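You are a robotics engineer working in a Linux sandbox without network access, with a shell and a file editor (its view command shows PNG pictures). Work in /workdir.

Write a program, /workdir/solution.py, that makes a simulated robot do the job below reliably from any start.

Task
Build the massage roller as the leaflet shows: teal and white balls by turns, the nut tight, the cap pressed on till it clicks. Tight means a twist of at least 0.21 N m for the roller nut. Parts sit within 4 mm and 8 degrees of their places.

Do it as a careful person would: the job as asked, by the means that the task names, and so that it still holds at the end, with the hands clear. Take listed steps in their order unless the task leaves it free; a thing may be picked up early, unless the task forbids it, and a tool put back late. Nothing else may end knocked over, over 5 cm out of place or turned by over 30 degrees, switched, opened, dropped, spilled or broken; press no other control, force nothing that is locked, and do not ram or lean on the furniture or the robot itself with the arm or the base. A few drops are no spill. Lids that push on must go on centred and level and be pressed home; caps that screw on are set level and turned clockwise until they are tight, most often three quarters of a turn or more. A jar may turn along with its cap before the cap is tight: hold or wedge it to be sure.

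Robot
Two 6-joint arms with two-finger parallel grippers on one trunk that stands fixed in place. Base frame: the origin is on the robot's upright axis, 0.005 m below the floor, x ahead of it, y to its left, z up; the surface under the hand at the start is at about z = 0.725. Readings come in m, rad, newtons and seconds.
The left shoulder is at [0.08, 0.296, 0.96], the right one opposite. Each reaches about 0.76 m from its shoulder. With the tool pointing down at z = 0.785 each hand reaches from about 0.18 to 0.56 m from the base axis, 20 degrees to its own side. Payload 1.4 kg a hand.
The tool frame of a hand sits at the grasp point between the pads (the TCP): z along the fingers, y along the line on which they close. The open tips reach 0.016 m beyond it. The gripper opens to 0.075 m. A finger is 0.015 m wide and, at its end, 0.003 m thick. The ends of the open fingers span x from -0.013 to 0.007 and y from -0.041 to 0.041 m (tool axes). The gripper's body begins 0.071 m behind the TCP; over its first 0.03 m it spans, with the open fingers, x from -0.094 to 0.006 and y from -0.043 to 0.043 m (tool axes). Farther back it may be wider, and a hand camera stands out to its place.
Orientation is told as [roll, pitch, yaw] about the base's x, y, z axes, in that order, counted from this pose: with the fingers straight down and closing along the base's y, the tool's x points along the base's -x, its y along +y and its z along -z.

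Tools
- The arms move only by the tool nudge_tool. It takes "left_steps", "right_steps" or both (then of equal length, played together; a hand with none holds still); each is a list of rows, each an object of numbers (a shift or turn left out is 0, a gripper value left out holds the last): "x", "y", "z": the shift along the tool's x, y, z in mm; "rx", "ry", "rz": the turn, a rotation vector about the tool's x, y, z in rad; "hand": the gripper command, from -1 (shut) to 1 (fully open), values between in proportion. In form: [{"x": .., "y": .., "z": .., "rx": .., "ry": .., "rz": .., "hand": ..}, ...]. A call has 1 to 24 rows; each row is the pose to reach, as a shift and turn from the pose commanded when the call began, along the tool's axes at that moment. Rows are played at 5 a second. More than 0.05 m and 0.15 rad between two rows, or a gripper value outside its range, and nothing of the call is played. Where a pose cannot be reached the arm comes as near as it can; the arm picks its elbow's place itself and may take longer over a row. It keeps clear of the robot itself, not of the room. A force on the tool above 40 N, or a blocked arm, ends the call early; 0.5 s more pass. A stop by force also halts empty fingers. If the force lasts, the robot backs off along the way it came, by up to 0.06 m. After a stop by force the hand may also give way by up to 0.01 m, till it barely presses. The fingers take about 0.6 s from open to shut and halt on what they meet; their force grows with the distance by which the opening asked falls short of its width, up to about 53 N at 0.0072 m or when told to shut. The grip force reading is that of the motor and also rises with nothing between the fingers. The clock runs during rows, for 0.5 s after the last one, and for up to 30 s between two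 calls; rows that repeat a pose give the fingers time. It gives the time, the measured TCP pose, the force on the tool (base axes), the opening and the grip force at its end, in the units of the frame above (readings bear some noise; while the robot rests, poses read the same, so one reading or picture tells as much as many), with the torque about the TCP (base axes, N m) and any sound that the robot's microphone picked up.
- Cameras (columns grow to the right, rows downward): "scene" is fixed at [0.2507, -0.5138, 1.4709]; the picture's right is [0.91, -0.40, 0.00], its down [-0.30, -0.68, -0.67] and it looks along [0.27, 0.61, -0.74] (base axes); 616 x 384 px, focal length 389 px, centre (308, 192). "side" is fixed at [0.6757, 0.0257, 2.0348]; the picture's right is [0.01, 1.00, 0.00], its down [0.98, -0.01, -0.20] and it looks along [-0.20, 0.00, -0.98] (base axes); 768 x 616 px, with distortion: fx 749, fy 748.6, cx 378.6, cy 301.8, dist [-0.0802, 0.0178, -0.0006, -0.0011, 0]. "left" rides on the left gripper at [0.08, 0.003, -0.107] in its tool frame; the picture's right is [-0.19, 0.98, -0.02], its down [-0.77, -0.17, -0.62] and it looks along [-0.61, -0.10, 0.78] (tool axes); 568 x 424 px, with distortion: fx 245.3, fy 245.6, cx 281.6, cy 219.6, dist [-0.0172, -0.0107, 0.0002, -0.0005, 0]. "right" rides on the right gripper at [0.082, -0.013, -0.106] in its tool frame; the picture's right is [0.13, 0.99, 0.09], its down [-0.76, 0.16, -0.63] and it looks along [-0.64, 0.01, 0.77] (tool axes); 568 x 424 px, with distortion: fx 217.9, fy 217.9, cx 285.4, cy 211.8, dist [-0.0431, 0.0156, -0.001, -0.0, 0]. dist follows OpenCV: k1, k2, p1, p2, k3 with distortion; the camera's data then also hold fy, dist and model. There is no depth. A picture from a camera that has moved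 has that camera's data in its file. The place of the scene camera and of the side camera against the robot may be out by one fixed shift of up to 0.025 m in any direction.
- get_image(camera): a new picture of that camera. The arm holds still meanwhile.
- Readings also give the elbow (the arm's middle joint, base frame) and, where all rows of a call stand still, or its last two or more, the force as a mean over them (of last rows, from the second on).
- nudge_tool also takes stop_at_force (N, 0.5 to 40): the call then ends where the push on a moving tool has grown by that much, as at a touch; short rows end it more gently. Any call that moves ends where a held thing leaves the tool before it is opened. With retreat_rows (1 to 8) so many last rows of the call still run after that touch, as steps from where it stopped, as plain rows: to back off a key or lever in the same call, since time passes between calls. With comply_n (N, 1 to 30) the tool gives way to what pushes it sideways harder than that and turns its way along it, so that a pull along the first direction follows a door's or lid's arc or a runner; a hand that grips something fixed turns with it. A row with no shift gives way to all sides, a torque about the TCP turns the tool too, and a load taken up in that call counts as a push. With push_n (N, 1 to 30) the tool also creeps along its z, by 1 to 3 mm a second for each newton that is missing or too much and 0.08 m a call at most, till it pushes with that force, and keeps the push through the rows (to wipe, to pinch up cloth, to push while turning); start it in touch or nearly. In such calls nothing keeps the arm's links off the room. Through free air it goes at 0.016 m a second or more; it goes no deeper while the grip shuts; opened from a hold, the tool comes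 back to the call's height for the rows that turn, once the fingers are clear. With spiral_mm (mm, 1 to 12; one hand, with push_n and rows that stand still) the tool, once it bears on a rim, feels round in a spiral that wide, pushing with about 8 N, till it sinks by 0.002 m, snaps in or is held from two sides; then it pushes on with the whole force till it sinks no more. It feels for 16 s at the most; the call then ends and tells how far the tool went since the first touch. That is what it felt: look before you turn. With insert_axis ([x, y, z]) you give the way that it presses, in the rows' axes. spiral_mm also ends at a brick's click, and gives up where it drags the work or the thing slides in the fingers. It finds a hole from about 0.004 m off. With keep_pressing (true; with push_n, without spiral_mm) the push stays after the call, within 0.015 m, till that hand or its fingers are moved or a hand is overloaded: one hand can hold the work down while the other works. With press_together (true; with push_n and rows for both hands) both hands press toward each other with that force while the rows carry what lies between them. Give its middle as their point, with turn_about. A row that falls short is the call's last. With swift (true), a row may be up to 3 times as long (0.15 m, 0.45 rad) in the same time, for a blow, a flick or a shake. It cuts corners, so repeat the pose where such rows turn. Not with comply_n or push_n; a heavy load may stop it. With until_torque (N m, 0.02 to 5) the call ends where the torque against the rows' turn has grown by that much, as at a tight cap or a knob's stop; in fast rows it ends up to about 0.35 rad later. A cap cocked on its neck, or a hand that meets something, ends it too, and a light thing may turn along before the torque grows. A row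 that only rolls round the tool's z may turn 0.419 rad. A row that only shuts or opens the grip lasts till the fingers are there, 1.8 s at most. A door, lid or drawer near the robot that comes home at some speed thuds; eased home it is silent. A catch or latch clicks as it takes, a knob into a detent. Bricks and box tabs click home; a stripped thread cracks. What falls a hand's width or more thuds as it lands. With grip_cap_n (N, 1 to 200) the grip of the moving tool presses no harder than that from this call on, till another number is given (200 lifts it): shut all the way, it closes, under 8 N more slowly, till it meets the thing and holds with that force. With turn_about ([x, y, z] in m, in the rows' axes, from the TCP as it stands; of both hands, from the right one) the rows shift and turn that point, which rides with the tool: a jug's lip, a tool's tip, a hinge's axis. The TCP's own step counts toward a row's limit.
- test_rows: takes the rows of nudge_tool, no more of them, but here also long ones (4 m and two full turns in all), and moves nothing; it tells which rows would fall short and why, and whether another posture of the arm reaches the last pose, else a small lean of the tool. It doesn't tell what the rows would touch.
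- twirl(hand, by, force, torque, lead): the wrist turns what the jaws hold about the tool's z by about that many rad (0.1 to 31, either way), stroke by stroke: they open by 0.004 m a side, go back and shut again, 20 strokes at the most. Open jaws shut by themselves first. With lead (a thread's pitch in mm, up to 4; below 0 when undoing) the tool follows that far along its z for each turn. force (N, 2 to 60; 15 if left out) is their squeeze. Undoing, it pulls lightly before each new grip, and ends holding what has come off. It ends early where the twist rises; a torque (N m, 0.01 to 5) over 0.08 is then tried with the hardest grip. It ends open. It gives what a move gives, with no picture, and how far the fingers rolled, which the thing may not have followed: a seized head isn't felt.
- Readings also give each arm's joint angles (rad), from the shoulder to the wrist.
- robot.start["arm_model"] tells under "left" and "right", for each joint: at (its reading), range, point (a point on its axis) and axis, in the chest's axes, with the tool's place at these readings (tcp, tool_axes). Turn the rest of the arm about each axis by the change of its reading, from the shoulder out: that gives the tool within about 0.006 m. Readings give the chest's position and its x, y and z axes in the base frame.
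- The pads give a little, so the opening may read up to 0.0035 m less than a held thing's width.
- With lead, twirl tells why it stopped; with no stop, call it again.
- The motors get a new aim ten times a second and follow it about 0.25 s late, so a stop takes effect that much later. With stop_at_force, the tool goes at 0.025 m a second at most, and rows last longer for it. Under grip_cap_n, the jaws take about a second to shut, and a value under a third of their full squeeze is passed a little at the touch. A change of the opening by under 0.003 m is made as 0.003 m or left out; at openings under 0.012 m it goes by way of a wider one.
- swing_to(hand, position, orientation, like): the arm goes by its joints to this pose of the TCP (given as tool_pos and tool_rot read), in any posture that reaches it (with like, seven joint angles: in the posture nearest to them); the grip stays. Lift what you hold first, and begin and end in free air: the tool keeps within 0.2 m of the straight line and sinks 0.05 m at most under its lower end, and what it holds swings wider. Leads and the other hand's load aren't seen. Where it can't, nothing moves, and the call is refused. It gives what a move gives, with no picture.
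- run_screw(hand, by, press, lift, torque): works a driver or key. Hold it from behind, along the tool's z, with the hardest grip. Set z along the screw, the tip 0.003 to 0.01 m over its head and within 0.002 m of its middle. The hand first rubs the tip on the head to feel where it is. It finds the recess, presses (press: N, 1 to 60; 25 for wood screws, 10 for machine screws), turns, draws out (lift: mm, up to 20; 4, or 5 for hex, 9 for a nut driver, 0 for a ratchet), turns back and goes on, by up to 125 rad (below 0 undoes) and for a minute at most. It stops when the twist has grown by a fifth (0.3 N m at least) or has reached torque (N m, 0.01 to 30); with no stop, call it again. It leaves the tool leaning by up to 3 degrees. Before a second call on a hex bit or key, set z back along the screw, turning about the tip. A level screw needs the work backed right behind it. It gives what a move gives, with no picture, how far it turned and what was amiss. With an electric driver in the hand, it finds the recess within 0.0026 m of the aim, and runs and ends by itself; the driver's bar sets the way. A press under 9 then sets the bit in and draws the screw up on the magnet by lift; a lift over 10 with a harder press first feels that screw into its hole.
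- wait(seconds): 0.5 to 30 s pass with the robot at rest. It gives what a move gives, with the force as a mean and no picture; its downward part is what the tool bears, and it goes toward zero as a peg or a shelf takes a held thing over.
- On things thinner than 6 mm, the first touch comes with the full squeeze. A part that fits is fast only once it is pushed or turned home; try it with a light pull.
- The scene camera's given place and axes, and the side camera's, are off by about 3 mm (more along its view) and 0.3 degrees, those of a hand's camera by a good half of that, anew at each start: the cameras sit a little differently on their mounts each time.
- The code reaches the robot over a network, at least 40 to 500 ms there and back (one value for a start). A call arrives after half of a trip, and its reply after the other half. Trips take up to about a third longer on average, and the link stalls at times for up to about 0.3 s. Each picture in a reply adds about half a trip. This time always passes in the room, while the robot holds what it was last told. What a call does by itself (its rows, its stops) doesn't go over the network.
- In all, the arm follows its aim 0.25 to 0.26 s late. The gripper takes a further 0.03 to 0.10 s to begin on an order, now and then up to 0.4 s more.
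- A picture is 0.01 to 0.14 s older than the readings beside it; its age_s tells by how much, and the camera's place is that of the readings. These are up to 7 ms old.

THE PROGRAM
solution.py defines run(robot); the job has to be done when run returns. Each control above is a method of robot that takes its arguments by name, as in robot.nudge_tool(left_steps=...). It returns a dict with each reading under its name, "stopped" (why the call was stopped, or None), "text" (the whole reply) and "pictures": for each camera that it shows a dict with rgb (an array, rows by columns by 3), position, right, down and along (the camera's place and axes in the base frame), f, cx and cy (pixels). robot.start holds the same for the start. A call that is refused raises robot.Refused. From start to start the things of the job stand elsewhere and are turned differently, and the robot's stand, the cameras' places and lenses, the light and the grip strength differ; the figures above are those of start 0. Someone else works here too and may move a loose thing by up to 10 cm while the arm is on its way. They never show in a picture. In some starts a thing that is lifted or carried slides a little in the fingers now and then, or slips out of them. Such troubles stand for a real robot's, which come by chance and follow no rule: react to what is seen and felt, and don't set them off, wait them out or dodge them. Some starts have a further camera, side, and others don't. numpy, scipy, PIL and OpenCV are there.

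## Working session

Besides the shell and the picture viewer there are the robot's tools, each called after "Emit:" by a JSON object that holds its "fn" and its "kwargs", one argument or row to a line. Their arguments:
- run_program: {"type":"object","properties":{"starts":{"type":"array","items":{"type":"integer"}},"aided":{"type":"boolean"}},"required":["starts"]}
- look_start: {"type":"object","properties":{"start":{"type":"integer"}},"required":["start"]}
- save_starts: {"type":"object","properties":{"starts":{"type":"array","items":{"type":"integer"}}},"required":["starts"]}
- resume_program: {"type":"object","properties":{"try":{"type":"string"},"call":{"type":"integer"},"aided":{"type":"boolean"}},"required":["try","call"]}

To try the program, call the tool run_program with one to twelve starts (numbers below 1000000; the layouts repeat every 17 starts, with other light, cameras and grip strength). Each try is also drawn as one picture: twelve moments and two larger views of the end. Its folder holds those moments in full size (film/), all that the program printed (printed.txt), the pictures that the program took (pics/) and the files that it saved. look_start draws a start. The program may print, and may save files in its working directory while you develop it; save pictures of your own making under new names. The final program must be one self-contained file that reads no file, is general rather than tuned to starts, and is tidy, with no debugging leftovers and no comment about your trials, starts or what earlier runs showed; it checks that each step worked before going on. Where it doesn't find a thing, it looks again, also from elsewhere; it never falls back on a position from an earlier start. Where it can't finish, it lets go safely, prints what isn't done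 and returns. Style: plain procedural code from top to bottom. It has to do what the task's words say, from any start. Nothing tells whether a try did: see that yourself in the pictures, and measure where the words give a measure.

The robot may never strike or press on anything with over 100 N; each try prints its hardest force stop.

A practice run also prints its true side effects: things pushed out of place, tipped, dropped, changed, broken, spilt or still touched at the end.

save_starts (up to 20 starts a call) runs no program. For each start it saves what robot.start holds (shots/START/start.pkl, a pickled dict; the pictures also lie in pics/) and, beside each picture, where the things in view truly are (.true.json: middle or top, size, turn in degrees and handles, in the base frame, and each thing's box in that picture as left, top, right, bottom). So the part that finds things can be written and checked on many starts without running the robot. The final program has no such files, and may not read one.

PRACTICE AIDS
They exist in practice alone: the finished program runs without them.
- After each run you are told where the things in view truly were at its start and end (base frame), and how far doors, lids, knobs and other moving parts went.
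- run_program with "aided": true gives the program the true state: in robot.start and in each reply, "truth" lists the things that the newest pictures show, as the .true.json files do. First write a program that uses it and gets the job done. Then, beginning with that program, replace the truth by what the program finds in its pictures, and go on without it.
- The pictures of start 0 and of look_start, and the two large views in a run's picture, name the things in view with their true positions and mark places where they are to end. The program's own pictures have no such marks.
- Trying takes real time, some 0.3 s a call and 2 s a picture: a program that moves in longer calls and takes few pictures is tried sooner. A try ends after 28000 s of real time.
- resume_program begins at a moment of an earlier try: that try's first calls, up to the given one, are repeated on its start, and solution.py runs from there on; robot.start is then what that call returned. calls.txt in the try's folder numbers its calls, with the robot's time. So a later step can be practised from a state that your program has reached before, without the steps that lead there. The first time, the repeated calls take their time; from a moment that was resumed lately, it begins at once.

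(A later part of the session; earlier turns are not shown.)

```bash
cd /workdir && cat src/00_head.py src/10_geom.py src/20_kin.py src/30_pictures.py
```

```text
"""Builds the massage roller: four rods, three layers of balls, top disc, washer, nut and cap.

Lengths are in mm and angles in rad. Places are told in the frame of the kit's board: the origin
lies on the board's top under the centre post, x points away from the robot, y to its left, z up.
The cameras are located against the board in every picture; that also calibrates the arms, whose
own readings are some degrees out. One hand fits a part while the other watches from the side.
"""
import itertools

import cv2
import numpy as np
from scipy.spatial import ConvexHull
from scipy.spatial.distance import cdist
from scipy.spatial.transform import Rotation

# ---------------------------------------------------------------- the kit's dimensions

UP = np.array([0.0, 0.0, 1.0])
BOARD_LEVEL = 733.0                 # rough height in the base frame; the cameras find the true one
BOARD = (-165.0, 145.0, 250.0)      # near edge, far edge, half width
MAT = (-235.0, 155.0, 310.0)
MAT_Z, TABLE_Z = -6.8, -8.0
LETTERING_X = -157.0                # the line of print on the board
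PEGS = np.array([(x, y, 5.8) for y in (-225, -165, -105, 105, 165, 225) for x in (-110, -48, 14.7)
                 if y < 0 or x < 0])
SOCKETS = np.array([(100.0, y, 23.2) for y in (90, 135, 180, 225)])
FOOT_HALF, FOOT_TOP = 54.2, 10.1    # the square foot of the roller's base
FOOT_BEVEL = 1.8                    # bright, unlike the sides below it, which mirror the board
DRUM_RADIUS, DRUM_TOP = 39.3, 28.2  # the round part with the rods' holes
SHOULDER_Z, POST_TOP = 110.4, 166.3
HOLES = 20.7 * np.array([(1, -1, 0), (1, 1, 0), (-1, -1, 0), (-1, 1, 0)])

# Each shape is made of solids round its z axis (radius, from z, to z) and has further rims (x, y, z, radius).
# A cone is told as steps, which hide what lies behind them but show no edges.
BALL = {"solids": [(14.9, -13.9, 13.4)], "rims": [(0, 0, -13.9, 4.5), (0, 0, 13.4, 4.5)], "sphere": True}
SHAPES = {
    "base": {"solids": [(DRUM_RADIUS, FOOT_TOP, DRUM_TOP), (6.1, DRUM_TOP, SHOULDER_Z), (3.8, SHOULDER_Z, POST_TOP)],
             "rims": [(x, y, DRUM_TOP, 4.4) for x, y, _ in HOLES], "foot": True},
    "rod": {"solids": [(3.9, -53.0, 53.0)], "rims": []},
    "teal ball": BALL,
    "white ball": BALL,
    "disc": {"solids": [(39.3, -14.5, -6.2), (11.8, -6.2, 6.2)],
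             "rims": [(x, y, -6.2, 5.6) for x, y, _ in HOLES] + [(0, 0, 6.2, 4.7)]},
    "washer": {"solids": [(10.6, -3.9, 3.9)], "rims": [(0, 0, -3.9, 4.4), (0, 0, 3.9, 4.4)]},
    "nut": {"solids": [(9.0, -10.7, -4.5), (14.7, -4.5, 4.5)], "rims": [(0, 0, -10.7, 4.1), (0, 0, 4.5, 4.1)]},
    "cap": {"solids": [(8.3, -8.0, 5.1)], "rims": [(0, 0, -8.0, 4.2), (0, 0, 8.3, 4.9)],
            "cone": [(7.4, 5.1, 6.0), (6.1, 5.1, 7.2), (4.9, 5.1, 8.3)]},
}
# How many there are of each part, and its colour against the board's, with the leeway:
# the logarithms of its brightness, of red over green and of green over blue.
KIT = {
    "disc": (1, (0.6, 0, 0), (0.7, 0.25, 0.25)),
    "teal ball": (6, (0, -1.0, 0.1), (0.7, 0.6, 0.35)),
    "white ball": (6, (0.8, 0, 0.05), (0.55, 0.25, 0.25)),
    "cap": (1, (0, 0.68, 0.85), (0.9, 0.36, 0.7)),
    "washer": (1, (0.2, 0.2, 0.7), (0.9, 0.18, 0.45)),
    "nut": (1, (-0.75, 0, 0), (1.05, 0.25, 0.25)),
    "rod": (4, (0, 0.05, 0.1), (0.9, 0.3, 0.4)),
}
WEIGHTS = {"rod": 0.5, "disc": 1.2}     # N; the other parts are light

# The leaflet's steps. A seat tells the kind of part, its place on the base and the height at which it enters.
STEPS = {"the rods": [{"kind": "rod", "place": hole + 66 * UP, "mouth": DRUM_TOP} for hole in HOLES]}
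STEPS.update({f"layer {layer} of the balls": [
    {"kind": "teal ball" if (x * y < 0) == (layer != 2) else "white ball",
     "place": np.array([x, y, 14.8 + 27.3 * layer]), "mouth": 119.0} for x, y, _ in HOLES] for layer in (1, 2, 3)})
STEPS.update({"the " + kind: [{"kind": kind, "place": height * UP, "mouth": POST_TOP}]
              for kind, height in (("disc", 125.0), ("washer", 135.0), ("nut", 156.8), ("cap", 165.3))})
NUT_DOWN, THREAD_PITCH = 149.7, 1.25    # the nut's height once it is screwed down


# ---------------------------------------------------------------- geometry

FINGERS_DOWN = np.diag([-1.0, 1.0, -1.0])


def vec(*values):
    return np.array(values, float)


def norm(v):
    return np.linalg.norm(v, axis=-1)


def unit(v):
    v = np.asarray(v, float)
    return v / np.maximum(np.linalg.norm(v, axis=-1, keepdims=True), 1e-12)


def rot(v):
    return cv2.Rodrigues(np.asarray(v, float))[0]


def rotvec(R):
    return Rotation.from_matrix(R).as_rotvec()


def pose(R, p):
    T = np.eye(4)
    T[:3, :3], T[:3, 3] = R, p
    return T


def inverse(T):
    return pose(T[:3, :3].T, -T[:3, :3].T @ T[:3, 3])


def apply(T, points):
    return np.asarray(points, float) @ T[:3, :3].T + T[:3, 3]


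def shifted(T, shift):
    return pose(T[:3, :3], T[:3, 3] + shift)


def changed(T, change):
    """The pose after a shift and a turn about its own origin (six numbers, outer axes)."""
    return pose(rot(change[3:]) @ T[:3, :3], T[:3, 3] + change[:3])


def difference(A, B):
    """The change that takes pose A to pose B."""
    return np.r_[B[:3, 3] - A[:3, 3], rotvec(B[:3, :3] @ A[:3, :3].T)]


def from_axes(axes, metres):
    u, _, v = np.linalg.svd(np.array(axes, float).T)
    return pose(u @ v, 1000 * np.array(metres, float))


def wrap(angle, period=2 * np.pi):
    return (angle + period / 2) % period - period / 2


def across(axis):
    """Two unit vectors square to the axis and to each other."""
    a = unit(np.cross(vec(0, 1, 0) if abs(axis[1]) < 0.9 else vec(1, 0, 0), axis))
    return a, np.cross(axis, a)


def circle(centre, axis, radius, count):
    a, b = across(axis)
    t = np.arange(count)[:, None] * 2 * np.pi / count
    return centre + radius * (np.cos(t) * a + np.sin(t) * b)


def slopes(function, x, steps):
    """A function's value and its Jacobian by finite differences."""
    value = function(x)
    return value, np.array([(function(x + d) - value) / d.sum() for d in np.diag(steps)]).T


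# ---------------------------------------------------------------- the arms' build

JOINTS = [0, 1, 3, 4, 5, 6]                        # the seven readings include one dummy
RAISED = vec(0, 0, 0, 0, np.pi / 2, 0)             # the readings of an arm that points straight up
# From the shoulder of such an arm: a point on each joint's axis, and last the TCP.
ARM_POINTS = vec((0, 0, 0), (20, 0, 0), (20, 0, 264), (-40, 0, 509), (-40, 0, 583), (-40, 0, 618), (4, 0, 749.3))
LINK_MASS = vec(1.3, 0.9, 0.45, 0.4, 0.6)          # kg, rough: only shapes the sag model
STIFFNESS = vec(80, 80, 80, 10, 10, 10) * 1000     # N mm per rad
FRICTION = vec((5.5, 1.5, 5, 9, 12, 9), (0, 2.4, 2.3, 8.7, 0, 0)) / 1000    # lag in rad: fixed, and per N m borne


def read_pose(reply, hand):
    R = Rotation.from_euler("xyz", reply[hand + "_tool_rot"]).as_matrix() @ FINGERS_DOWN
    return pose(R, 1000 * np.array(reply[hand + "_tool_pos"]))


def tilted(yaw, pitch):
    """Tool axes with the fingers leaning by pitch toward the heading yaw, closing level."""
    return rot(yaw * UP) @ rot(vec(0, -pitch, 0)) @ FINGERS_DOWN


def chain(arm, q):
    """Tool pose, joint axes and joint points at these joint angles (base frame)."""
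    R, axes, points = np.eye(3), [], [arm["shoulder"]]
    for axis, link, angle in zip(arm["axes"], np.diff(ARM_POINTS, axis=0), q - RAISED):
        axes.append(R @ axis)
        R = R @ rot(axis * angle)
        points.append(points[-1] + R @ link)
    return pose(R, points[-1]), np.array(axes), np.array(points[:-1])


def forward(arm, q):
    return chain(arm, q)[0]


def jacobian(axes, points, spot):
    """How each joint shifts a spot that rides with the tool, and how it turns the tool."""
    return np.vstack([np.cross(axes, spot - points).T, axes.T])


def joints_for(arm, goal, spare):
    """The joint angles, elbow up and not stretched, for a tool pose in the base frame, or None."""
    links = np.diff(ARM_POINTS, axis=0)
    offset, upper, fore, short = norm(links[:4])
    wrist = apply(goal, ARM_POINTS[4] - ARM_POINTS[6]) - arm["shoulder"]
    heading = np.arctan2(wrist[1], wrist[0])
    R = rot(-heading * UP) @ goal[:3, :3]
    lean, bend, roll = np.arctan2(R[0, 2], R[2, 2]) % (2 * np.pi), -np.arcsin(R[1, 2]), np.arctan2(R[1, 0], R[1, 1])
    out, high = np.hypot(*wrist[:2]) - offset - short * np.sin(lean), wrist[2] - short * np.cos(lean)
    cosine = (out ** 2 + high ** 2 - upper ** 2 - fore ** 2) / (2 * upper * fore)
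    if abs(cosine) > 0.985 - spare:
        return None
    elbow = np.arccos(cosine)
    lift = np.arctan2(out, high) - np.arctan2(fore * np.sin(elbow), upper + fore * cosine)
    elbow -= np.arctan2(links[2, 0], links[2, 2])
    return RAISED + vec(heading, lift, elbow, lean - lift - elbow, bend, roll) * arm["axes"].sum(1)


def weight_torques(arm, q):
    """The torque of the arm's own weight about each joint, N m."""
    T, axes, points = chain(arm, q)
    centres = np.vstack([(points[1:-1] + points[2:]) / 2, apply(T, vec(-40, 0, -95))])
    borne = np.triu(np.tile(LINK_MASS, (6, 1)), -1)
    levers = borne @ centres - borne.sum(1)[:, None] * points
    return 0.00981 * (levers[:, 0] * axes[:, 1] - levers[:, 1] * axes[:, 0])


def block(*sections):
    """The corners and face planes of a convex body given by sections (z, x from, x to, y from, y to)."""
    corners = vec(*[(x, y, s[0]) for s in sections for x in s[1:3] for y in s[3:]])
    return corners, np.unique(ConvexHull(corners).equations.round(6), axis=0)


# The hand in tool axes; the finger is the one at +y, with the gripper shut.
FINGER = [block((15.5, -3, 7, 0, 3), (-14, -25, 8, 0, 7.5)),
          block((-14, -25, 8, 0, 7.5), (-55, -55, 9, 0, 23), (-73, -68, 9, 0, 23))]
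FINGERTIPS = vec(6, 0, 15.5)
PALM = [block((-64, -10, 9, -37, 37), (-75, -10, 9, -37, 37)),
        block((-71, -95, 7, -44, 44), (-101, -95, 7, -44, 44)),
        block((-101, -78, -10, -34, 34), (-150, -78, -10, -34, 34))]


def hand_corners(gap):
    """The corners of each convex piece of a hand with this opening."""
    fingers = [(corners + (0, gap / 2, 0)) * (1, side, 1) for corners, _ in FINGER for side in (1, -1)]
    return fingers + [corners for corners, _ in PALM]


# ---------------------------------------------------------------- pictures

LUMA = np.float32([0.3, 0.5, 0.2])
# Brightness and two hues, scaled so that a part's outline stands out more than its shadow's.
TONES = np.float32([1.6 * LUMA, (4, -4, 0), (0, -2.5, 2.5)]).T


def make_view(picture):
    rgb = np.asarray(picture["rgb"], np.float32)
    return {"rgb": rgb, "grey": rgb @ LUMA, "free": np.ones(rgb.shape[:2], np.uint8),
            "f": vec(picture["f"], picture.get("fy", picture["f"])),
            "c": vec(picture["cx"], picture["cy"]) - 0.5,
            "dist": np.array(picture.get("dist", np.zeros(5)), float),
            "read": from_axes([picture[k] for k in ("right", "down", "along")], picture["position"])}


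def project(view, points, T=None):
    T = view["T"] if T is None else T
    p = (np.asarray(points, float) - T[:3, 3]) @ T[:3, :3]
    depth = np.maximum(p[..., 2], np.hypot(p[..., 0], p[..., 1]) / 2.6 + 1e-6)
    x, y = p[..., 0] / depth, p[..., 1] / depth
    k1, k2, p1, p2 = view["dist"][:4]
    r = np.minimum(x * x + y * y, 3.2)
    k = 1 + r * (k1 + r * k2)
    return np.stack([x * k + 2 * p1 * x * y + p2 * (r + 2 * x * x),
                     y * k + p1 * (r + 2 * y * y) + 2 * p2 * x * y], -1) * view["f"] + view["c"]


def rays(view, pixels):
    ideal = ((np.asarray(pixels, float) - view["c"]) / view["f"]).reshape(-1, 1, 2)
    xy = cv2.undistortPoints(ideal, np.eye(3), view["dist"])[:, 0]
    return unit(np.c_[xy, np.ones(len(xy))] @ view["T"][:3, :3].T)


def on_level(view, pixels, z):
    """Where the rays of these pixels reach the height z."""
    eye, d = view["T"][:3, 3], rays(view, pixels)
    return eye + d * ((z - eye[2]) / np.minimum(d[:, 2], -1e-3))[:, None]


def sample(image, pixels):
    flat = np.asarray(pixels, np.float32).reshape(-1, 2)
    grid = np.resize(flat, (len(flat) // 512 + 1, 512, 2))
    values = cv2.remap(image, grid, None, cv2.INTER_LINEAR, borderMode=cv2.BORDER_REPLICATE)
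    return values.reshape(-1, *image.shape[2:])[:len(flat)].reshape(pixels.shape[:-1] + image.shape[2:])


def in_sight(view, pixels, margin=4):
    """Which pixels lie in the picture and are not covered by a hand."""
    size = np.array(view["grey"].shape[::-1])
    return ((pixels > margin) & (pixels < size - 1 - margin)).all(-1) & (sample(view["free"], pixels) > 0)


def profiles(view, pixels, normals, offsets):
    """The colours across an edge, averaged over three pixels along it."""
    line = pixels[:, None] + offsets[None, :, None] * normals[:, None]
    along = (normals[:, ::-1] * [1, -1])[:, None]
    return sum(sample(view["rgb"], line + k * along) for k in (-1, 0, 1)) / 3


def rise(signal):
    """The smoothed slope of profiles; entry i belongs to sample i + 2."""
    return signal[:, 4:] + signal[:, 3:-1] - signal[:, 1:-3] - signal[:, :-4]


def summit(curves, index):
    """The fraction of a step by which each curve's peak lies off index, and whether it is a peak."""
    rows = np.arange(len(curves))
    a, b, c = curves[rows, index - 1], curves[rows, index], curves[rows, index + 1]
    return 0.5 * (a - c) / np.minimum(a - 2 * b + c, -1e-6), (b >= a) & (b >= c)


# ---------------------------------------------------------------- locating a camera against the board

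def bright_spots(view):
    """Small bright spots on an even, dark ground (column, row, area): the board's pegs among them."""
    grey = cv2.GaussianBlur(view["grey"], (0, 0), 0.7)
    ground = cv2.medianBlur(np.uint8(grey), 41).astype(np.float32)
    lift = grey - ground
    peaks = (grey >= cv2.dilate(grey, np.ones((7, 7)))) & (lift > np.maximum(20, 0.25 * ground)) & (ground < 185)
    spots = []
    for y, x in zip(*np.nonzero(peaks & (view["free"] > 0))):
        y0, x0 = max(y - 24, 0), max(x - 24, 0)
        patch = (grey[y0:y + 25, x0:x + 25] - ground[y, x]) / lift[y, x]
        labels = cv2.connectedComponents(np.uint8(patch > 0.3))[1]
        blob = labels == labels[y - y0, x - x0]
        if blob[[0, -1]].any() or blob[:, [0, -1]].any() or patch[blob].max() > 1.0001:
            continue
        ring = cv2.dilate(np.uint8(blob), np.ones((7, 7))) > cv2.dilate(np.uint8(blob), np.ones((3, 3)))
        if patch[ring].std() < 0.16:
            m = cv2.moments(np.clip(patch - 0.5, 0, 0.3) * blob)
            spots.append((x0 + m["m10"] / m["m00"], y0 + m["m01"] / m["m00"], (patch[blob] > 0.5).sum()))
    return np.array(spots).reshape(-1, 3)


def match_pegs(view, spots, reach):
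    """The pegs that show as spots of the right size, and those spots."""
    pixels = project(view, PEGS)
    a, b = project(view, PEGS + (4, 0, 0)) - pixels, project(view, PEGS + (0, 4, 0)) - pixels
    area = np.pi * np.abs(a[:, 0] * b[:, 1] - a[:, 1] * b[:, 0])[:, None]
    spots = np.vstack([spots, (-999, -999, 0)])
    gaps = norm(pixels[:, None] - spots[:, :2]) + 999 * ((spots[:, 2] < 0.5 * area) | (spots[:, 2] > 2 * area + 14))
    found = gaps.min(1) < reach
    return PEGS[found], spots[gaps.argmin(1)[found], :2]


def board_lines(eye):
    """Points on the outlines seen from eye, their directions, and their sort: board, mat or metal."""
    lines = []
    for sort, (near, far, half) in enumerate((BOARD, MAT)):
        corners = np.array([(far, -half, 0), (far, half, 0), (near, half, 0), (near, -half, 0)])
        for a, b in list(zip(corners, np.roll(corners, -1, 0)))[sort:]:
            z = MAT_Z if sort or np.cross(b - a, UP) @ (eye - a) > 0 else 0.0
            points = np.linspace(a, b, int(norm(b - a) / (5, 8)[sort]))[1:-1] + z * UP
            lines.append(np.c_[points, np.tile(unit(b - a), (len(points), 1)), np.full(len(points), sort)])
    for socket in SOCKETS:
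        out = circle(0, UP, 1, 16)
        out = out[out @ (socket - eye) > 0]
        lines.append(np.c_[socket + 7.9 * out, np.cross(UP, out), np.full(len(out), 2)])
    lines = np.vstack(lines)
    return lines[:, :3], lines[:, 3:6], lines[:, 6].astype(int)


def board_colour(view):
    pixels = project(view, np.mgrid[-150:140:12, -240:241:12, 0:1].reshape(3, -1).T)
    pixels = pixels[in_sight(view, pixels)]
    return np.median(sample(view["rgb"], pixels), 0) + 1 if len(pixels) > 9 else np.full(3, 100.0)


def match_lines(view, reach):
    """Outline points with an edge within reach pixels: point, edge pixel, normal and its spread."""
    points, directions, sort = board_lines(view["T"][:3, 3])
    pixels = project(view, points)
    normals = unit(project(view, points + 0.1 * directions) - pixels)[:, ::-1] * [-1, 1]
    offsets = np.arange(-reach - 3, reach + 3.01, 0.5)
    colours = profiles(view, pixels, normals, offsets)
    signal = np.einsum("nsc,nc->ns", colours, np.array([LUMA, (2, -1.3, -0.7), -LUMA])[sort])
    slope, rows = rise(signal), np.arange(len(points))
    index = slope[:, 4:-4].argmax(1) + 4
    fraction, is_peak = summit(slope, index)
    step = signal[rows, index + 8] - signal[rows, index - 4]
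    darker = np.minimum(colours[rows, index + 8] @ LUMA, colours[rows, index - 4] @ LUMA) / (view["board"] @ LUMA)
    good = in_sight(view, pixels) & is_peak & (step > 18) & (slope[rows, index] > 0.6 * step)
    good &= np.where(sort == 1, darker > 1.1, (darker > 0.6) & (darker < 1.5))
    found = pixels + (offsets[index + 2] + 0.5 * fraction)[:, None] * normals
    return points[good], found[good], normals[good], vec(0.4, 0.9, 0.7)[sort[good]]


def track_board(view, spots, guess, reaches, doubt=1.0, start=0.0):
    """The view with its pose fitted to the board, and a score for how much of the board agrees.

    The fit begins at the guess shifted by start; doubt scales how far it may end from the guess.
    """
    view, vague = dict(view, T=shifted(guess, start)), np.diag(np.repeat([20, 0.08], 3) ** -2.0)
    prior = vague / doubt ** 2
    for reach in reaches:
        view["board"] = board_colour(view)
        points, found, normals, spread = match_lines(view, reach)
        pegs, seen = match_pegs(view, spots, 1.5 * reach)
        worth = np.r_[np.ones(len(points)), np.full(2 * len(pegs), 6)]
        points, found = np.vstack([points, pegs, pegs]), np.vstack([found, seen, seen])
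        normals = np.vstack([normals, np.repeat(np.eye(2), len(pegs), 0)])
        spread = np.r_[spread, np.full(2 * len(pegs), 0.2)]
        for _ in range(3):
            T = view["T"]
            miss, J = slopes(lambda x: ((project(view, points, changed(T, x)) - found) * normals).sum(1),
                             np.zeros(6), np.repeat([0.01, 1e-4], 3))
            weight = 1 / (spread * (1 + (miss / (0.25 * reach)) ** 2)) ** 2
            certainty = J.T @ (J * weight[:, None])
            pull = J.T @ (weight * miss) + prior @ difference(guess, T)
            view["T"] = changed(T, -np.linalg.solve(certainty + prior, pull))
    away = difference(guess, view["T"])
    return dict(view, certainty=certainty + vague, score=round(worth[np.abs(miss) < 0.7].sum() - away @ prior @ away))


def best_of(views):
    return max(views, key=lambda view: view["score"])


def search_board(view, spots):
    """Fits of the board, knowing only its rough height, from laying the pegs' pattern over the spots."""
    if len(spots) < 4:
        return []
    read = view["read"]
    marks = on_level(dict(view, T=read), spots[:, :2], BOARD_LEVEL) - read[:3, 3]
    marks = marks[norm(marks) < 750]
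    guesses, distinct = [], []
    for yaw, scale in itertools.product(np.arange(-1.14, 1.15, 0.06), np.arange(0.82, 1.19, 0.06)):
        turned = scale * marks @ rot(yaw * UP).T
        eyes = (PEGS[:, None] - turned).reshape(-1, 3)
        gaps = norm(eyes[:, None, None] + turned[None, None] - PEGS[None, :, None]).min(2, initial=99)
        for eye, fit in zip(eyes, np.exp(-(gaps / 9) ** 2).sum(1)):
            guesses.append((fit, pose(rot(yaw * UP) @ read[:3, :3], eye)))
    for _, guess in sorted(guesses, key=lambda g: -g[0])[:400]:
        if len(distinct) < 16 and all(norm(guess[:3, 3] - other[:3, 3]) > 25 for other in distinct):
            distinct.append(guess)
    return [track_board(view, spots, guess, (8, 8, 8, 5, 5, 3, 3, 2)) for guess in distinct]
```

```bash
cd /workdir && cat src/33_shapes.py src/35_find.py
```

```text
# ---------------------------------------------------------------- fitting a shape to pictures

def hides(shape, T, points, eye, margin):
    """Which points the shape, grown by margin, covers as seen from eye."""
    p = apply(inverse(T), points)
    d = apply(inverse(T), eye) - p + 1e-9
    covered = np.zeros(len(p), bool)
    for radius, low, high in shape["solids"] + shape.get("cone", []):
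        metric = vec(1, 1, shape.get("sphere", 0))
        a, b, c = (d * d) @ metric, (p * d) @ metric, (p * p) @ metric - (radius + margin) ** 2
        root = np.sqrt(np.maximum(b * b - a * c, 0))
        ends = np.sort((vec(low - margin, high + margin) - p[:, 2:]) / d[:, 2:], 1).clip(0, 1)
        covered |= np.maximum((-b - root) / a, ends[:, 0]) < np.minimum((-b + root) / a, ends[:, 1])
    return covered


def edges(shape, T, eye):
    """Points on a shape's rims, holes and outline from eye, with the edges' directions."""
    e = apply(inverse(T), eye)
    rings = [(vec(x, y, z), UP, radius, 16) for x, y, z, radius in shape["rims"]]
    rows = []
    for radius, low, high in shape["solids"]:
        if shape.get("sphere"):
            share, out = (radius / norm(e)) ** 2, circle(0, unit(e), 1, 48)
            rows.append(np.c_[share * e + np.sqrt(1 - share) * radius * out, np.cross(unit(e), out)])
            continue
        rings += [(z * UP, UP, radius, 64 if radius > 20 else 32 if radius > 7 else 12) for z in (low, high)]
        for side in (-1, 1):
            out = rot(side * np.arccos(radius / max(norm(e[:2]), radius)) * UP) @ unit(e * (1, 1, 0))
            line = radius * out + np.linspace(low, high, 42 if high - low > 45 else 7)[1:-1, None] * UP
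            rows.append(np.c_[line, np.tile(side * UP, (len(line), 1))])
    for centre, axis, radius, count in rings:
        out = circle(0, axis, 1, count)
        rows.append(np.c_[centre + radius * out, np.cross(axis, out)])
    for out in circle(0, UP, 1, 4) if shape.get("foot") else []:
        along = np.cross(UP, out)
        line = FOOT_HALF * (out + np.linspace(-0.95, 0.95, 40)[:, None] * along)
        rows.append(np.c_[line + (FOOT_TOP - FOOT_BEVEL * (out @ e > FOOT_HALF)) * UP, np.tile(along, (len(line), 1))])
    rows = np.vstack(rows)
    return apply(T, rows[:, :3]), rows[:, 3:] @ T[:3, :3].T


def edge_peaks(view, points, directions, reach):
    """Pixels and normals of these edge points, and the offsets and strengths of the edges near each."""
    pixels = project(view, points)
    normals = unit(project(view, points + 0.1 * directions) - pixels)[:, ::-1] * [-1, 1]
    offsets = np.arange(-reach - 1.5, reach + 1.51, 0.5)
    colours = profiles(view, pixels, normals, offsets)
    slope = norm(rise(colours @ TONES))
    a, b, c = slope[:, :-2], slope[:, 1:-1], slope[:, 2:]
    contrast = (b / (colours[:, 3:-3] @ LUMA + 60)) ** 2 * (b > a) * (b >= c)
    fraction = np.clip(0.5 * (a - c) / np.minimum(a - 2 * b + c, -1e-6), -0.5, 0.5)
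    return pixels, normals, offsets[3:-3] + 0.5 * fraction, contrast / (contrast + 0.08)


def edge_evidence(views, shape, T, freedom, others, width):
    """For each edge point in sight: how far each freedom moves it, and the edges found near it."""
    found = []
    for view in views:
        eye = view["T"][:3, 3]
        points, directions = edges(shape, T, eye)
        seen = in_sight(view, project(view, points)) & ~hides(shape, T, points, eye, -0.2)
        for other in others:
            if seen.any() and norm(np.cross(other["T"][:3, 3] - eye, unit(T[:3, 3] - eye))) < 170:
                seen &= ~hides(SHAPES[other["kind"]], other["T"], points, eye, 0.4)
        if seen.sum() > 3:
            points, directions = points[seen], directions[seen]
            pixels, normals, offsets, strengths = edge_peaks(view, points, directions, width)
            ray = unit(T[:3, 3] - eye)      # a shape's apparent size is too rough a guide to its distance
            sideways = freedom[:, None, :3] @ (np.eye(3) - np.outer(ray, ray) * (not shape.get("foot")))
            moved = points + 1e-3 * (sideways + np.cross(freedom[:, None, 3:], points - T[:3, 3]))
            found.append((1e3 * ((project(view, moved) - pixels) * normals).sum(2).T, offsets, strengths))
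    return [np.vstack(column) for column in zip(*found)]


def fit_shape(views, shape, guess, freedom, others=()):
    """Fits a shape to the edges in the pictures. Each row of freedom is a likely change of its pose.

    Returns the pose and the share of its edges that the pictures confirm.
    """
    found = edge_evidence(views, shape, guess, freedom, others, 14)
    if not found:
        return guess, 0.0
    J, offsets, strengths = found
    rows, x, random = np.arange(len(J))[:, None], np.zeros(len(freedom)), np.random.default_rng(0)
    padded = np.pad(strengths, ((0, 0), (6, 6)))
    worth = np.max([np.roll(padded, k, 1) * (1 - (k / 5) ** 2) for k in range(-4, 5)], 0)
    for scale in (1.4, 0.7, 0.25):
        trials = np.vstack([x, x + scale * random.normal(size=(250 * len(x), len(x)))])
        index = np.clip(2 * J @ trials.T + worth.shape[1] / 2, 0, worth.shape[1] - 1).astype(int)
        x = trials[(worth[rows, index].mean(0) - 0.006 * (trials ** 2).sum(1)).argmax()]
    for blur in (1.2, 0.7):
        found = edge_evidence(views, shape, changed(guess, x @ freedom), freedom, others, 3)
        if not found:
            return guess, 0.0
        J, offsets, strengths = found
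        offsets, rows = offsets + (J @ x)[:, None], np.arange(len(J))
        for _ in range(4):
            weights = strengths * np.exp(-0.5 * ((offsets - (J @ x)[:, None]) / blur) ** 2)
            best = weights.argmax(1)
            weight = weights[rows, best]
            certainty = J.T @ (J * weight[:, None]) + np.eye(len(x))
            x = np.linalg.solve(certainty, J.T @ (weight * offsets[rows, best]))
    return changed(guess, x @ freedom), weight.sum() / max(len(J) + 4, 90 * shape.get("foot", 0))


def shifts(x, y, z):
    return np.diag(vec(x, y, z, 0, 0, 0))[:3]


def turn(axis, angle):
    return np.r_[0, 0, 0, angle * np.asarray(axis)][None]


def tilts(angle):
    return np.vstack([turn((1, 0, 0), angle), turn((0, 1, 0), angle)])


def beads(shape):
    """Spheres (x, y, z, radius) that line a shape's sides and top."""
    if shape.get("sphere"):
        return vec((0, 0, 0, 15.2))
    rows = []
    for radius, low, high in shape["solids"]:
        size = min(radius if radius < 9 else 4.5, max((high - low) / 2, 2.5))
        rings = [(z, radius - size) for z in np.linspace(high - size, low + size, max(int((high - low) / size), 1))]
        for z, ring in rings + [(high - size, ring) for ring in np.arange(radius - 2.4 * size, 0, -1.4 * size)]:
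            rows += [(*p, size) for p in circle(z * UP, UP, ring, int(5 * ring / size) + 1)]
    return np.unique(np.round(rows, 1), axis=0)


BEADS = {kind: beads(shape) for kind, shape in SHAPES.items()}


def beads_at(kind, T):
    return np.c_[apply(T, BEADS[kind][:, :3]), BEADS[kind][:, 3]]


def spacing(a, b):
    """The least gap between two sets of spheres."""
    return (cdist(a[:, :3], b[:, :3]) - a[:, 3:] - b[:, 3]).min(initial=999)


# ---------------------------------------------------------------- finding the loose parts

MAP_STEP = 1.25
MAP = np.mgrid[-275:215:MAP_STEP, -365:365:MAP_STEP, 0:1].squeeze().transpose(1, 2, 0)
MAP_LEVELS = (-4, 0, 4, 6, 8, 13, 15.5, 19, 27)
# How far from upright a part may come to rest, the likeliest first; a fallen rod may lean on something.
LEANS = {"rod": (0, *np.pi / 2 - vec(0, 0.1, 0.2, 0.3, 0.42, 0.55)), "cap": (0, np.pi / 2, np.pi),
         "nut": (0, np.pi, np.pi / 2, 0.83), "washer": (0, np.pi / 2, 0.35)}
SPHERE = {"solids": [(14.9, -16, 16)], "rims": [], "sphere": True}


def ground_level(p):
    on_board = (p[..., 0] > BOARD[0]) & (p[..., 0] < BOARD[1]) & (np.abs(p[..., 1]) < BOARD[2])
    return np.where(on_board, 0.0, TABLE_Z)


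def edge_image(view, pixels):
    """The edges in a resampled picture, as complex numbers of twice their angle, and where it is valid."""
    pixels = np.ascontiguousarray(pixels, np.float32)
    image = cv2.remap(view["rgb"] @ TONES, pixels, None, cv2.INTER_LINEAR)
    free = cv2.erode(cv2.remap(view["free"], pixels, None, cv2.INTER_NEAREST), np.ones((5, 5)))
    slope = (cv2.Sobel(image, -1, 0, 1) + 1j * cv2.Sobel(image, -1, 1, 0)) ** 2 @ np.ones(3, np.float32)
    return free * slope / (np.abs(slope) + 0.24 * (image[..., 0] + 96) ** 2), free


def edge_map(views, z):
    """The edges that the pictures agree on at height z, as seen from above."""
    total, weights = 0, 0.05
    coarse = cv2.resize(MAP, None, fx=0.25, fy=0.25, interpolation=cv2.INTER_AREA) + z * UP
    for view in views:
        away = view["T"][:3, 3] - coarse
        detail = (view["f"][0] * away[..., 2] / norm(away) ** 2).clip(0, 0.8) ** 2
        layers = cv2.resize(np.float32(np.dstack([project(view, coarse), detail])), MAP.shape[1::-1])
        found, free = edge_image(view, layers[..., :2])
        total, weights = total + layers[..., 2] * found, weights + layers[..., 2] * free
    return total / weights


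def shape_map(layers, shape, T):
    """How well the shape, with the axes and height of T, fits the layered edge maps at each place."""
    eye = vec(0.01, 0, 9000)
    points, directions = edges(shape, T, eye)
    seen = ~hides(shape, T, points, eye, -0.2) & ~hides(shape, T, points + 3 * UP, eye, 0.1)
    seen &= np.abs(directions[:, 2]) < 0.5
    points, angles = points[seen], -(directions[seen, 0] + 1j * directions[seen, 1]) ** 2
    half = int(np.abs(points[:, :2]).max() / MAP_STEP) + 3
    x, y = np.exp(-0.5 * (np.arange(-half, half + 1)[:, None] * MAP_STEP - points.T[:2, None]) ** 2)
    levels = np.abs(points[:, 2:] - list(layers)).argmin(1)
    score = 0
    for k, layer in enumerate(layers.values()):
        if (levels == k).any():
            kernel = (x * angles * (levels == k)) @ y.T / (x.sum(0) @ y.sum(0))
            score += cv2.filter2D(layer.real, -1, kernel.real) + cv2.filter2D(layer.imag, -1, kernel.imag)
    return score


def standing_rod_map(views):
    """How well two upright edges, a rod's width apart, rise from each place."""
    total, count = 0, 30
    lean, heading = np.mgrid[0:1.6:0.008, -np.pi:np.pi:0.004]
    sphere = np.dstack([np.sin(lean) * np.cos(heading), np.sin(lean) * np.sin(heading), -np.cos(lean)])
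    for view in views:
        eye = view["T"][:3, 3]
        found, free = edge_image(view, project(view, eye + 100 * sphere))
        sums = np.float32(np.dstack([-found.real.clip(None, 0.2), free]) * (lean > 0.3)[..., None]).cumsum(0)
        away = MAP - eye
        far, toward = norm(away[..., :2]) + 1, np.arctan2(away[..., 1], away[..., 0]) + np.pi
        left, right = (np.subtract(*[cv2.remap(
            sums, np.float32((toward + side / far) / 0.004), np.float32(np.arctan2(far, eye[2] - z) / 0.008),
            cv2.INTER_LINEAR, borderMode=cv2.BORDER_REPLICATE) for z in (100, 5)]) for side in (-3.8, 3.8))
        total, count = total + np.minimum(left, right)[..., 0], count + left[..., 1]
    return total / count


def peaks(score, least, count):
    """The best places of a map, with their scores."""
    best = (score >= cv2.dilate(score, np.ones((11, 11)))) & (score > least)
    order = np.argsort(-score[best])[:count]
    return list(zip(score[best][order], MAP[best][order]))


def resting_pose(kind, R):
    """The pose of a part with these axes that rests on the ground at the origin."""
    depth = -edges(SHAPES[kind], pose(R, 0), vec(9000, 3000, 0))[0][:, 2].min()
    return pose(R, (13.9 if "ball" in kind else max(depth, 0)) * UP)


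def leaning(yaw, lean):
    return rot(yaw * UP) @ rot(vec(0, lean, 0))


def likely_poses(layers, kind, lean=0.0):
    """Poses at which parts of this kind may rest with their axes leaning by so much."""
    span, step = {"base": (np.pi / 2, 0.04), "disc": (np.pi / 2, 0.1), "rod": (2 * np.pi, 0.055)}.get(
        kind, (2 * np.pi, 0.3 if 0 < lean < np.pi else 2 * np.pi))
    found = []
    for yaw, level in itertools.product(np.arange(0, span, step), (0.0, TABLE_Z)):
        T = shifted(resting_pose(kind, leaning(yaw, lean)), level * UP)
        score = shape_map(layers, SHAPES[kind], T) * (ground_level(MAP) == level)
        found += [(fit, shifted(T, p)) for fit, p in peaks(score, 0.1, 30)]
    poses = []
    for _, T in sorted(found, key=lambda f: -f[0]):
        if len(poses) < 60 and sum(norm(T[:3, 3] - other[:3, 3]) < 20 for other in poses) < min(span / step, 3):
            poses.append(T)
    return poses


def guesses_at(cell, views, layers, kind, lean):
    """Poses worth examining. A fallen rod shows best among the edges that the first survey didn't have."""
    if kind != "rod":
        return likely_poses(layers, kind, lean)
    if lean:
        on_sockets = [pose(leaning(np.pi / 2, lean), (a + b) / 2 + 4 * UP) for a, b in zip(SOCKETS, SOCKETS[1:])]
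        changes = {z: layers[z] - 0.7 * cell["first layers"][z] for z in layers}
        return likely_poses(changes, kind, lean) + (on_sockets if lean == np.pi / 2 else [])
    feet = peaks(standing_rod_map(views), 0.1, 12)
    return [pose(np.eye(3), foot + (ground_level(foot) + 53) * UP) for _, foot in feet]


def on_outline(T):
    """Whether a lying rod at this pose would run along an edge or the lettering."""
    ends = apply(T, [-45 * UP, 45 * UP])
    lines = [(*BOARD[:2], *MAT[:2], LETTERING_X, -FOOT_HALF, FOOT_HALF),
             np.outer((-1, 1), (BOARD[2], MAT[2], FOOT_HALF)).ravel()]
    return ends[:, 0].min() > MAT[1] or any((np.abs(ends[:, k, None] - lines[k]) < 5.5).all(0).any() for k in (0, 1))


def tint(views, T, kind):
    """A part's colour in the pictures against the board's: brightness, red over green, green over blue."""
    radius, _, top = max(SHAPES[kind]["solids"])
    points = apply(T, circle(0 * UP if kind not in ("disc", "washer", "nut") else top * UP, UP, 0.65 * radius, 12))
    if kind == "rod":
        points = apply(T, np.linspace(-45 * UP, 45 * UP, 12))
    colours = [np.ones((1, 3))]
    for view in views:
        pixels = project(view, points)
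        colours.append(sample(view["rgb"], pixels)[in_sight(view, pixels)] / view["board"])
    logs = np.log(np.vstack(colours) + 0.05)
    return np.median(np.c_[logs @ LUMA, -np.diff(logs)], 0)


def bore_of_ball(views, centre):
    """The direction of a ball's bore, from where its surface is darkest against the ring round it."""
    z = np.linspace(0, 1, 1500)[:, None]
    axes = np.sqrt(1 - z ** 2) * np.cos(np.arange(1500)[:, None] * 2.39996 - (0, np.pi / 2, 0)) * (1, 1, 0) + z * UP
    a = unit(np.cross(axes, vec(0.1, 1, -0.01)))
    ring = np.array([np.cos(t) * a + np.sin(t) * np.cross(axes, a) for t in np.arange(8) * np.pi / 4])
    total, weights = 0, 1.0
    for view, end in itertools.product(views, (1, -1)):
        inner, outer = (project(view, centre + end * height * axes + radius * ring)
                        for radius, height in ((3.6, 13.7), (7.6, 13.0)))
        toward = view["T"][:3, 3] - centre
        weight = (end * axes @ unit(toward) - 0.35).clip(0, 0.3) * in_sight(view, outer).all(0) * 600 / norm(toward)
        contrast = np.log((sample(view["grey"], outer) + 10) / (sample(view["grey"], inner) + 10))
        total, weights = total + weight * np.tanh(contrast / 0.4).mean(0), weights + weight
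    score = total / weights
    return axes[score.argmax()]


def hollowness(views, T, end):
    """How much darker the middle of a cap's end is than its rim; a middling value if no picture shows that end."""
    total, weights = 0.02, 0.1
    for view in views:
        inner, outer = (project(view, apply(T, circle(8 * end * UP, UP, radius, 12))) for radius in (2, 6))
        weight = max(end * T[:3, 2] @ unit(view["T"][:3, 3] - T[:3, 3]) - 0.3, 0) * in_sight(view, outer).all()
        total += weight * np.log((sample(view["grey"], outer).mean() + 10) / (sample(view["grey"], inner).mean() + 10))
        weights += weight
    return total / weights


def ridge(views, T):
    """The share of a lying rod's length that stands out against like ground on both sides, as no mere edge does."""
    line, aside = apply(T, np.linspace(-45 * UP, 45 * UP, 19)), 9 * unit(np.cross(T[:3, 2], UP))
    stands_out = [[False]]
    for view in views:
        pixels = project(view, np.array([line, line + aside, line - aside]))
        middle, left, right = sample(view["rgb"], pixels)[:, in_sight(view, pixels).all(0)] @ TONES
        stands_out.append(np.minimum(norm(middle - left), norm(middle - right)) > 2 * norm(left - right) + 25)
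    return np.concatenate(stands_out).mean()


def with_axis(T, axis):
    """The pose turned the shortest way till its z lies along axis."""
    angle = np.arccos(np.clip(T[:3, 2] @ axis, -1, 1))
    return changed(T, turn(unit(np.cross(T[:3, 2], axis) + 1e-9), angle)[0])


def nearest_views(views, point, count):
    views = [view for view in views if in_sight(view, project(view, point[None]))[0]]
    return sorted(views, key=lambda view: norm(view["T"][:3, 3] - point) / view["f"][0])[:count]


def has_colour(views, kind, T):
    _, colour, leeway = KIT[kind]
    return (np.abs(tint(views, T, kind) - colour) < leeway).all()


def examine_fallen_rod(cell, views, guess, others):
    """The pose and support of a fallen rod, whose slope and ends show but weakly; it has to be new or to stand out."""
    freedom = np.vstack([shifts(1.5, 1.5, 1.5), turn(UP, 0.03), tilts(0.03)])
    T, support = fit_shape(views, SHAPES["rod"], guess, freedom, others)
    if support < 0.25 or T[0, 3] < MAT[0] or abs(T[1, 3]) > MAT[2] + 10:
        return T, 0.0
    at_first = fit_shape(nearest_views(cell["first views"], T[:3, 3], 8), SHAPES["rod"], T, freedom / 2, others)[1]
    if not (support > at_first + 0.1 or ridge(views, T) > 0.22):
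        return T, 0.0
    tips = [np.r_[z * UP, angle * np.cross(T[:3, 2], UP)] for z in (-4, 0, 4) for angle in (-0.1, 0, 0.1)]
    slides = [np.r_[along * T[:3, 2], 0, 0, 0] for along in range(-25, 26, 5)]
    for changes in (tips, slides):
        T, support = max((fit_shape(views, SHAPES["rod"], changed(T, change), freedom, others) for change in changes),
                         key=lambda fit: fit[1])
    at_first = fit_shape(nearest_views(cell["first views"], T[:3, 3], 8), SHAPES["rod"], T, freedom / 2, others)[1]
    note('  fallen', T[:3, 3], T[:3, 2], support, at_first, ridge(views, T))
    margin = 0.2 if support < 0.5 or on_outline(T) else 0.12
    real = support - margin > at_first > 0 or ridge(views, T) > 0.22 and not on_outline(T)
    line = apply(T, np.linspace(-53 * UP, 53 * UP))
    return shifted(T, (ground_level(line) + 3.9 - line[:, 2]).max(initial=0) * UP), (support + 0.05) * real


def examine(cell, views, kind, guess, others):
    """The pose of a loose part of this kind near the guess, and how well the pictures bear it out."""
    views, shape = nearest_views(views, guess[:3, 3], 8), SHAPES[kind]
    if not views or not has_colour(views, kind, guess):
        return guess, 0.0
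    if kind == "rod" and guess[2, 2] < 0.99:
        return examine_fallen_rod(cell, views, guess, others)
    if "ball" in kind:
        guess = fit_shape(views, SPHERE, guess, shifts(2, 2, 1), others)[0]
        bore = bore_of_ball(views, guess[:3, 3])
        guess = with_axis(guess, UP if bore[2] > np.cos(0.25) else bore)
    twist = turn(UP, 0.04 if guess[2, 2] > 0.99 else 0.15)
    T, support = fit_shape(views, shape, guess, np.vstack([shifts(1.5, 1.5, 0.5), twist]), others)
    if "ball" not in kind and support > 0.15:
        tipped, freedom = T, np.vstack([shifts(1.5, 1.5, 1.5), twist, tilts(2.5 / np.max(shape["solids"]))])
        for _ in range(2):
            tipped, better = fit_shape(views, shape, tipped, freedom, others)
        if better > support + 0.08:
            T, support = tipped, better - 0.08
    return T, 0.0 if kind == "cap" and hollowness(views, T, 1) > hollowness(views, T, -1) else support


def overlaps(part, others):
    own = beads_at(part["kind"], part["T"])
    return any(spacing(own, beads_at(other["kind"], other["T"])) < -3 for other in others
               if norm(other["T"][:3, 3] - part["T"][:3, 3]) < 170)


def moved_along(fitted, T):
    """The fitted parts as they stand with the first of them, the base, at T."""
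    return [dict(part, T=T @ np.linalg.solve(fitted[0]["T"], part["T"])) for part in fitted]


def find_base(cell, views, guesses=()):
    """Notes where the base, which stands loose on the board, is now; False if the pictures don't show it."""
    fitted, last = cell["fitted"], cell["fitted"][0]["T"]
    views = nearest_views(views, last[:3, 3], 6) if len(views) > 6 else views
    nearby = [changed(last, np.r_[shift, twist * UP]) for shift in circle(0, UP, 5, 5) for twist in (-0.05, 0.05)]
    freedom, T, support = np.vstack([shifts(2, 2, 0)[:2], turn(UP, 0.04)]), last, 0.0
    as_one = ("base", "disc")       # the disc hides much of the base, but shows its place as well
    shape = dict(SHAPES["base"], solids=[solid + part["T"][2, 3] * vec(0, 1, 1) for part in fitted
                                         if part["kind"] in as_one for solid in SHAPES[part["kind"]]["solids"]])
    for guess in [last, *guesses, *nearby]:
        twist = difference(last, guess)[5]
        guess = changed(guess, turn(UP, wrap(twist, np.pi / 2) - twist)[0])
        others = [part for part in moved_along(fitted, guess) if part["kind"] not in as_one] + held_parts(cell)
        fit = fit_shape(views, shape, guess, freedom, others)
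        if fit[1] > support + 0.05:
            T, support = fit
        if support > (0.35 if guess is last else 0.45):
            break
    note('  base', support, T[:2, 3], round(1e3 * rotvec(T[:3, :3])[2]))
    if support > 0.3:
        cell["fitted"] = moved_along(fitted, T)
    return support > 0.3


def find_parts(cell, views, layers):
    """The loose parts that the pictures show, as many of each kind as are not yet fitted.

    While one is missing or doubtful, less likely ways of resting are tried. Where there seem to be
    too many, those count less that nothing has come of before.
    """
    parts = list(cell["fitted"])
    for kind in KIT:
        wanted, found, chosen = KIT[kind][0] - sum(part["kind"] == kind for part in parts), [], []
        for lean in LEANS.get(kind, [0]):
            if sum(part["rank"] > (0.5 if kind == "rod" else 0.7) for part in chosen) == wanted:
                break
            for guess in guesses_at(cell, views, layers, kind, lean):
                if not overlaps({"kind": kind, "T": guess}, parts):
                    T, support = examine(cell, views, kind, guess, parts)
                    doubts = min(sum(norm(T[:3, 3] - place) < 15 for place in cell["doubted"]), 3)
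                    if support > (0.2 if "ball" in kind else 0.33):
                        found.append({"kind": kind, "T": T, "rank": support + 0.05 * (T[2, 2] - doubts)})
            chosen = []
            for part in sorted(found, key=lambda part: -part["rank"]):
                if len(chosen) < wanted and not overlaps(part, parts + chosen):
                    chosen.append(part)
        parts += chosen
    return parts[len(cell["fitted"]):]
```

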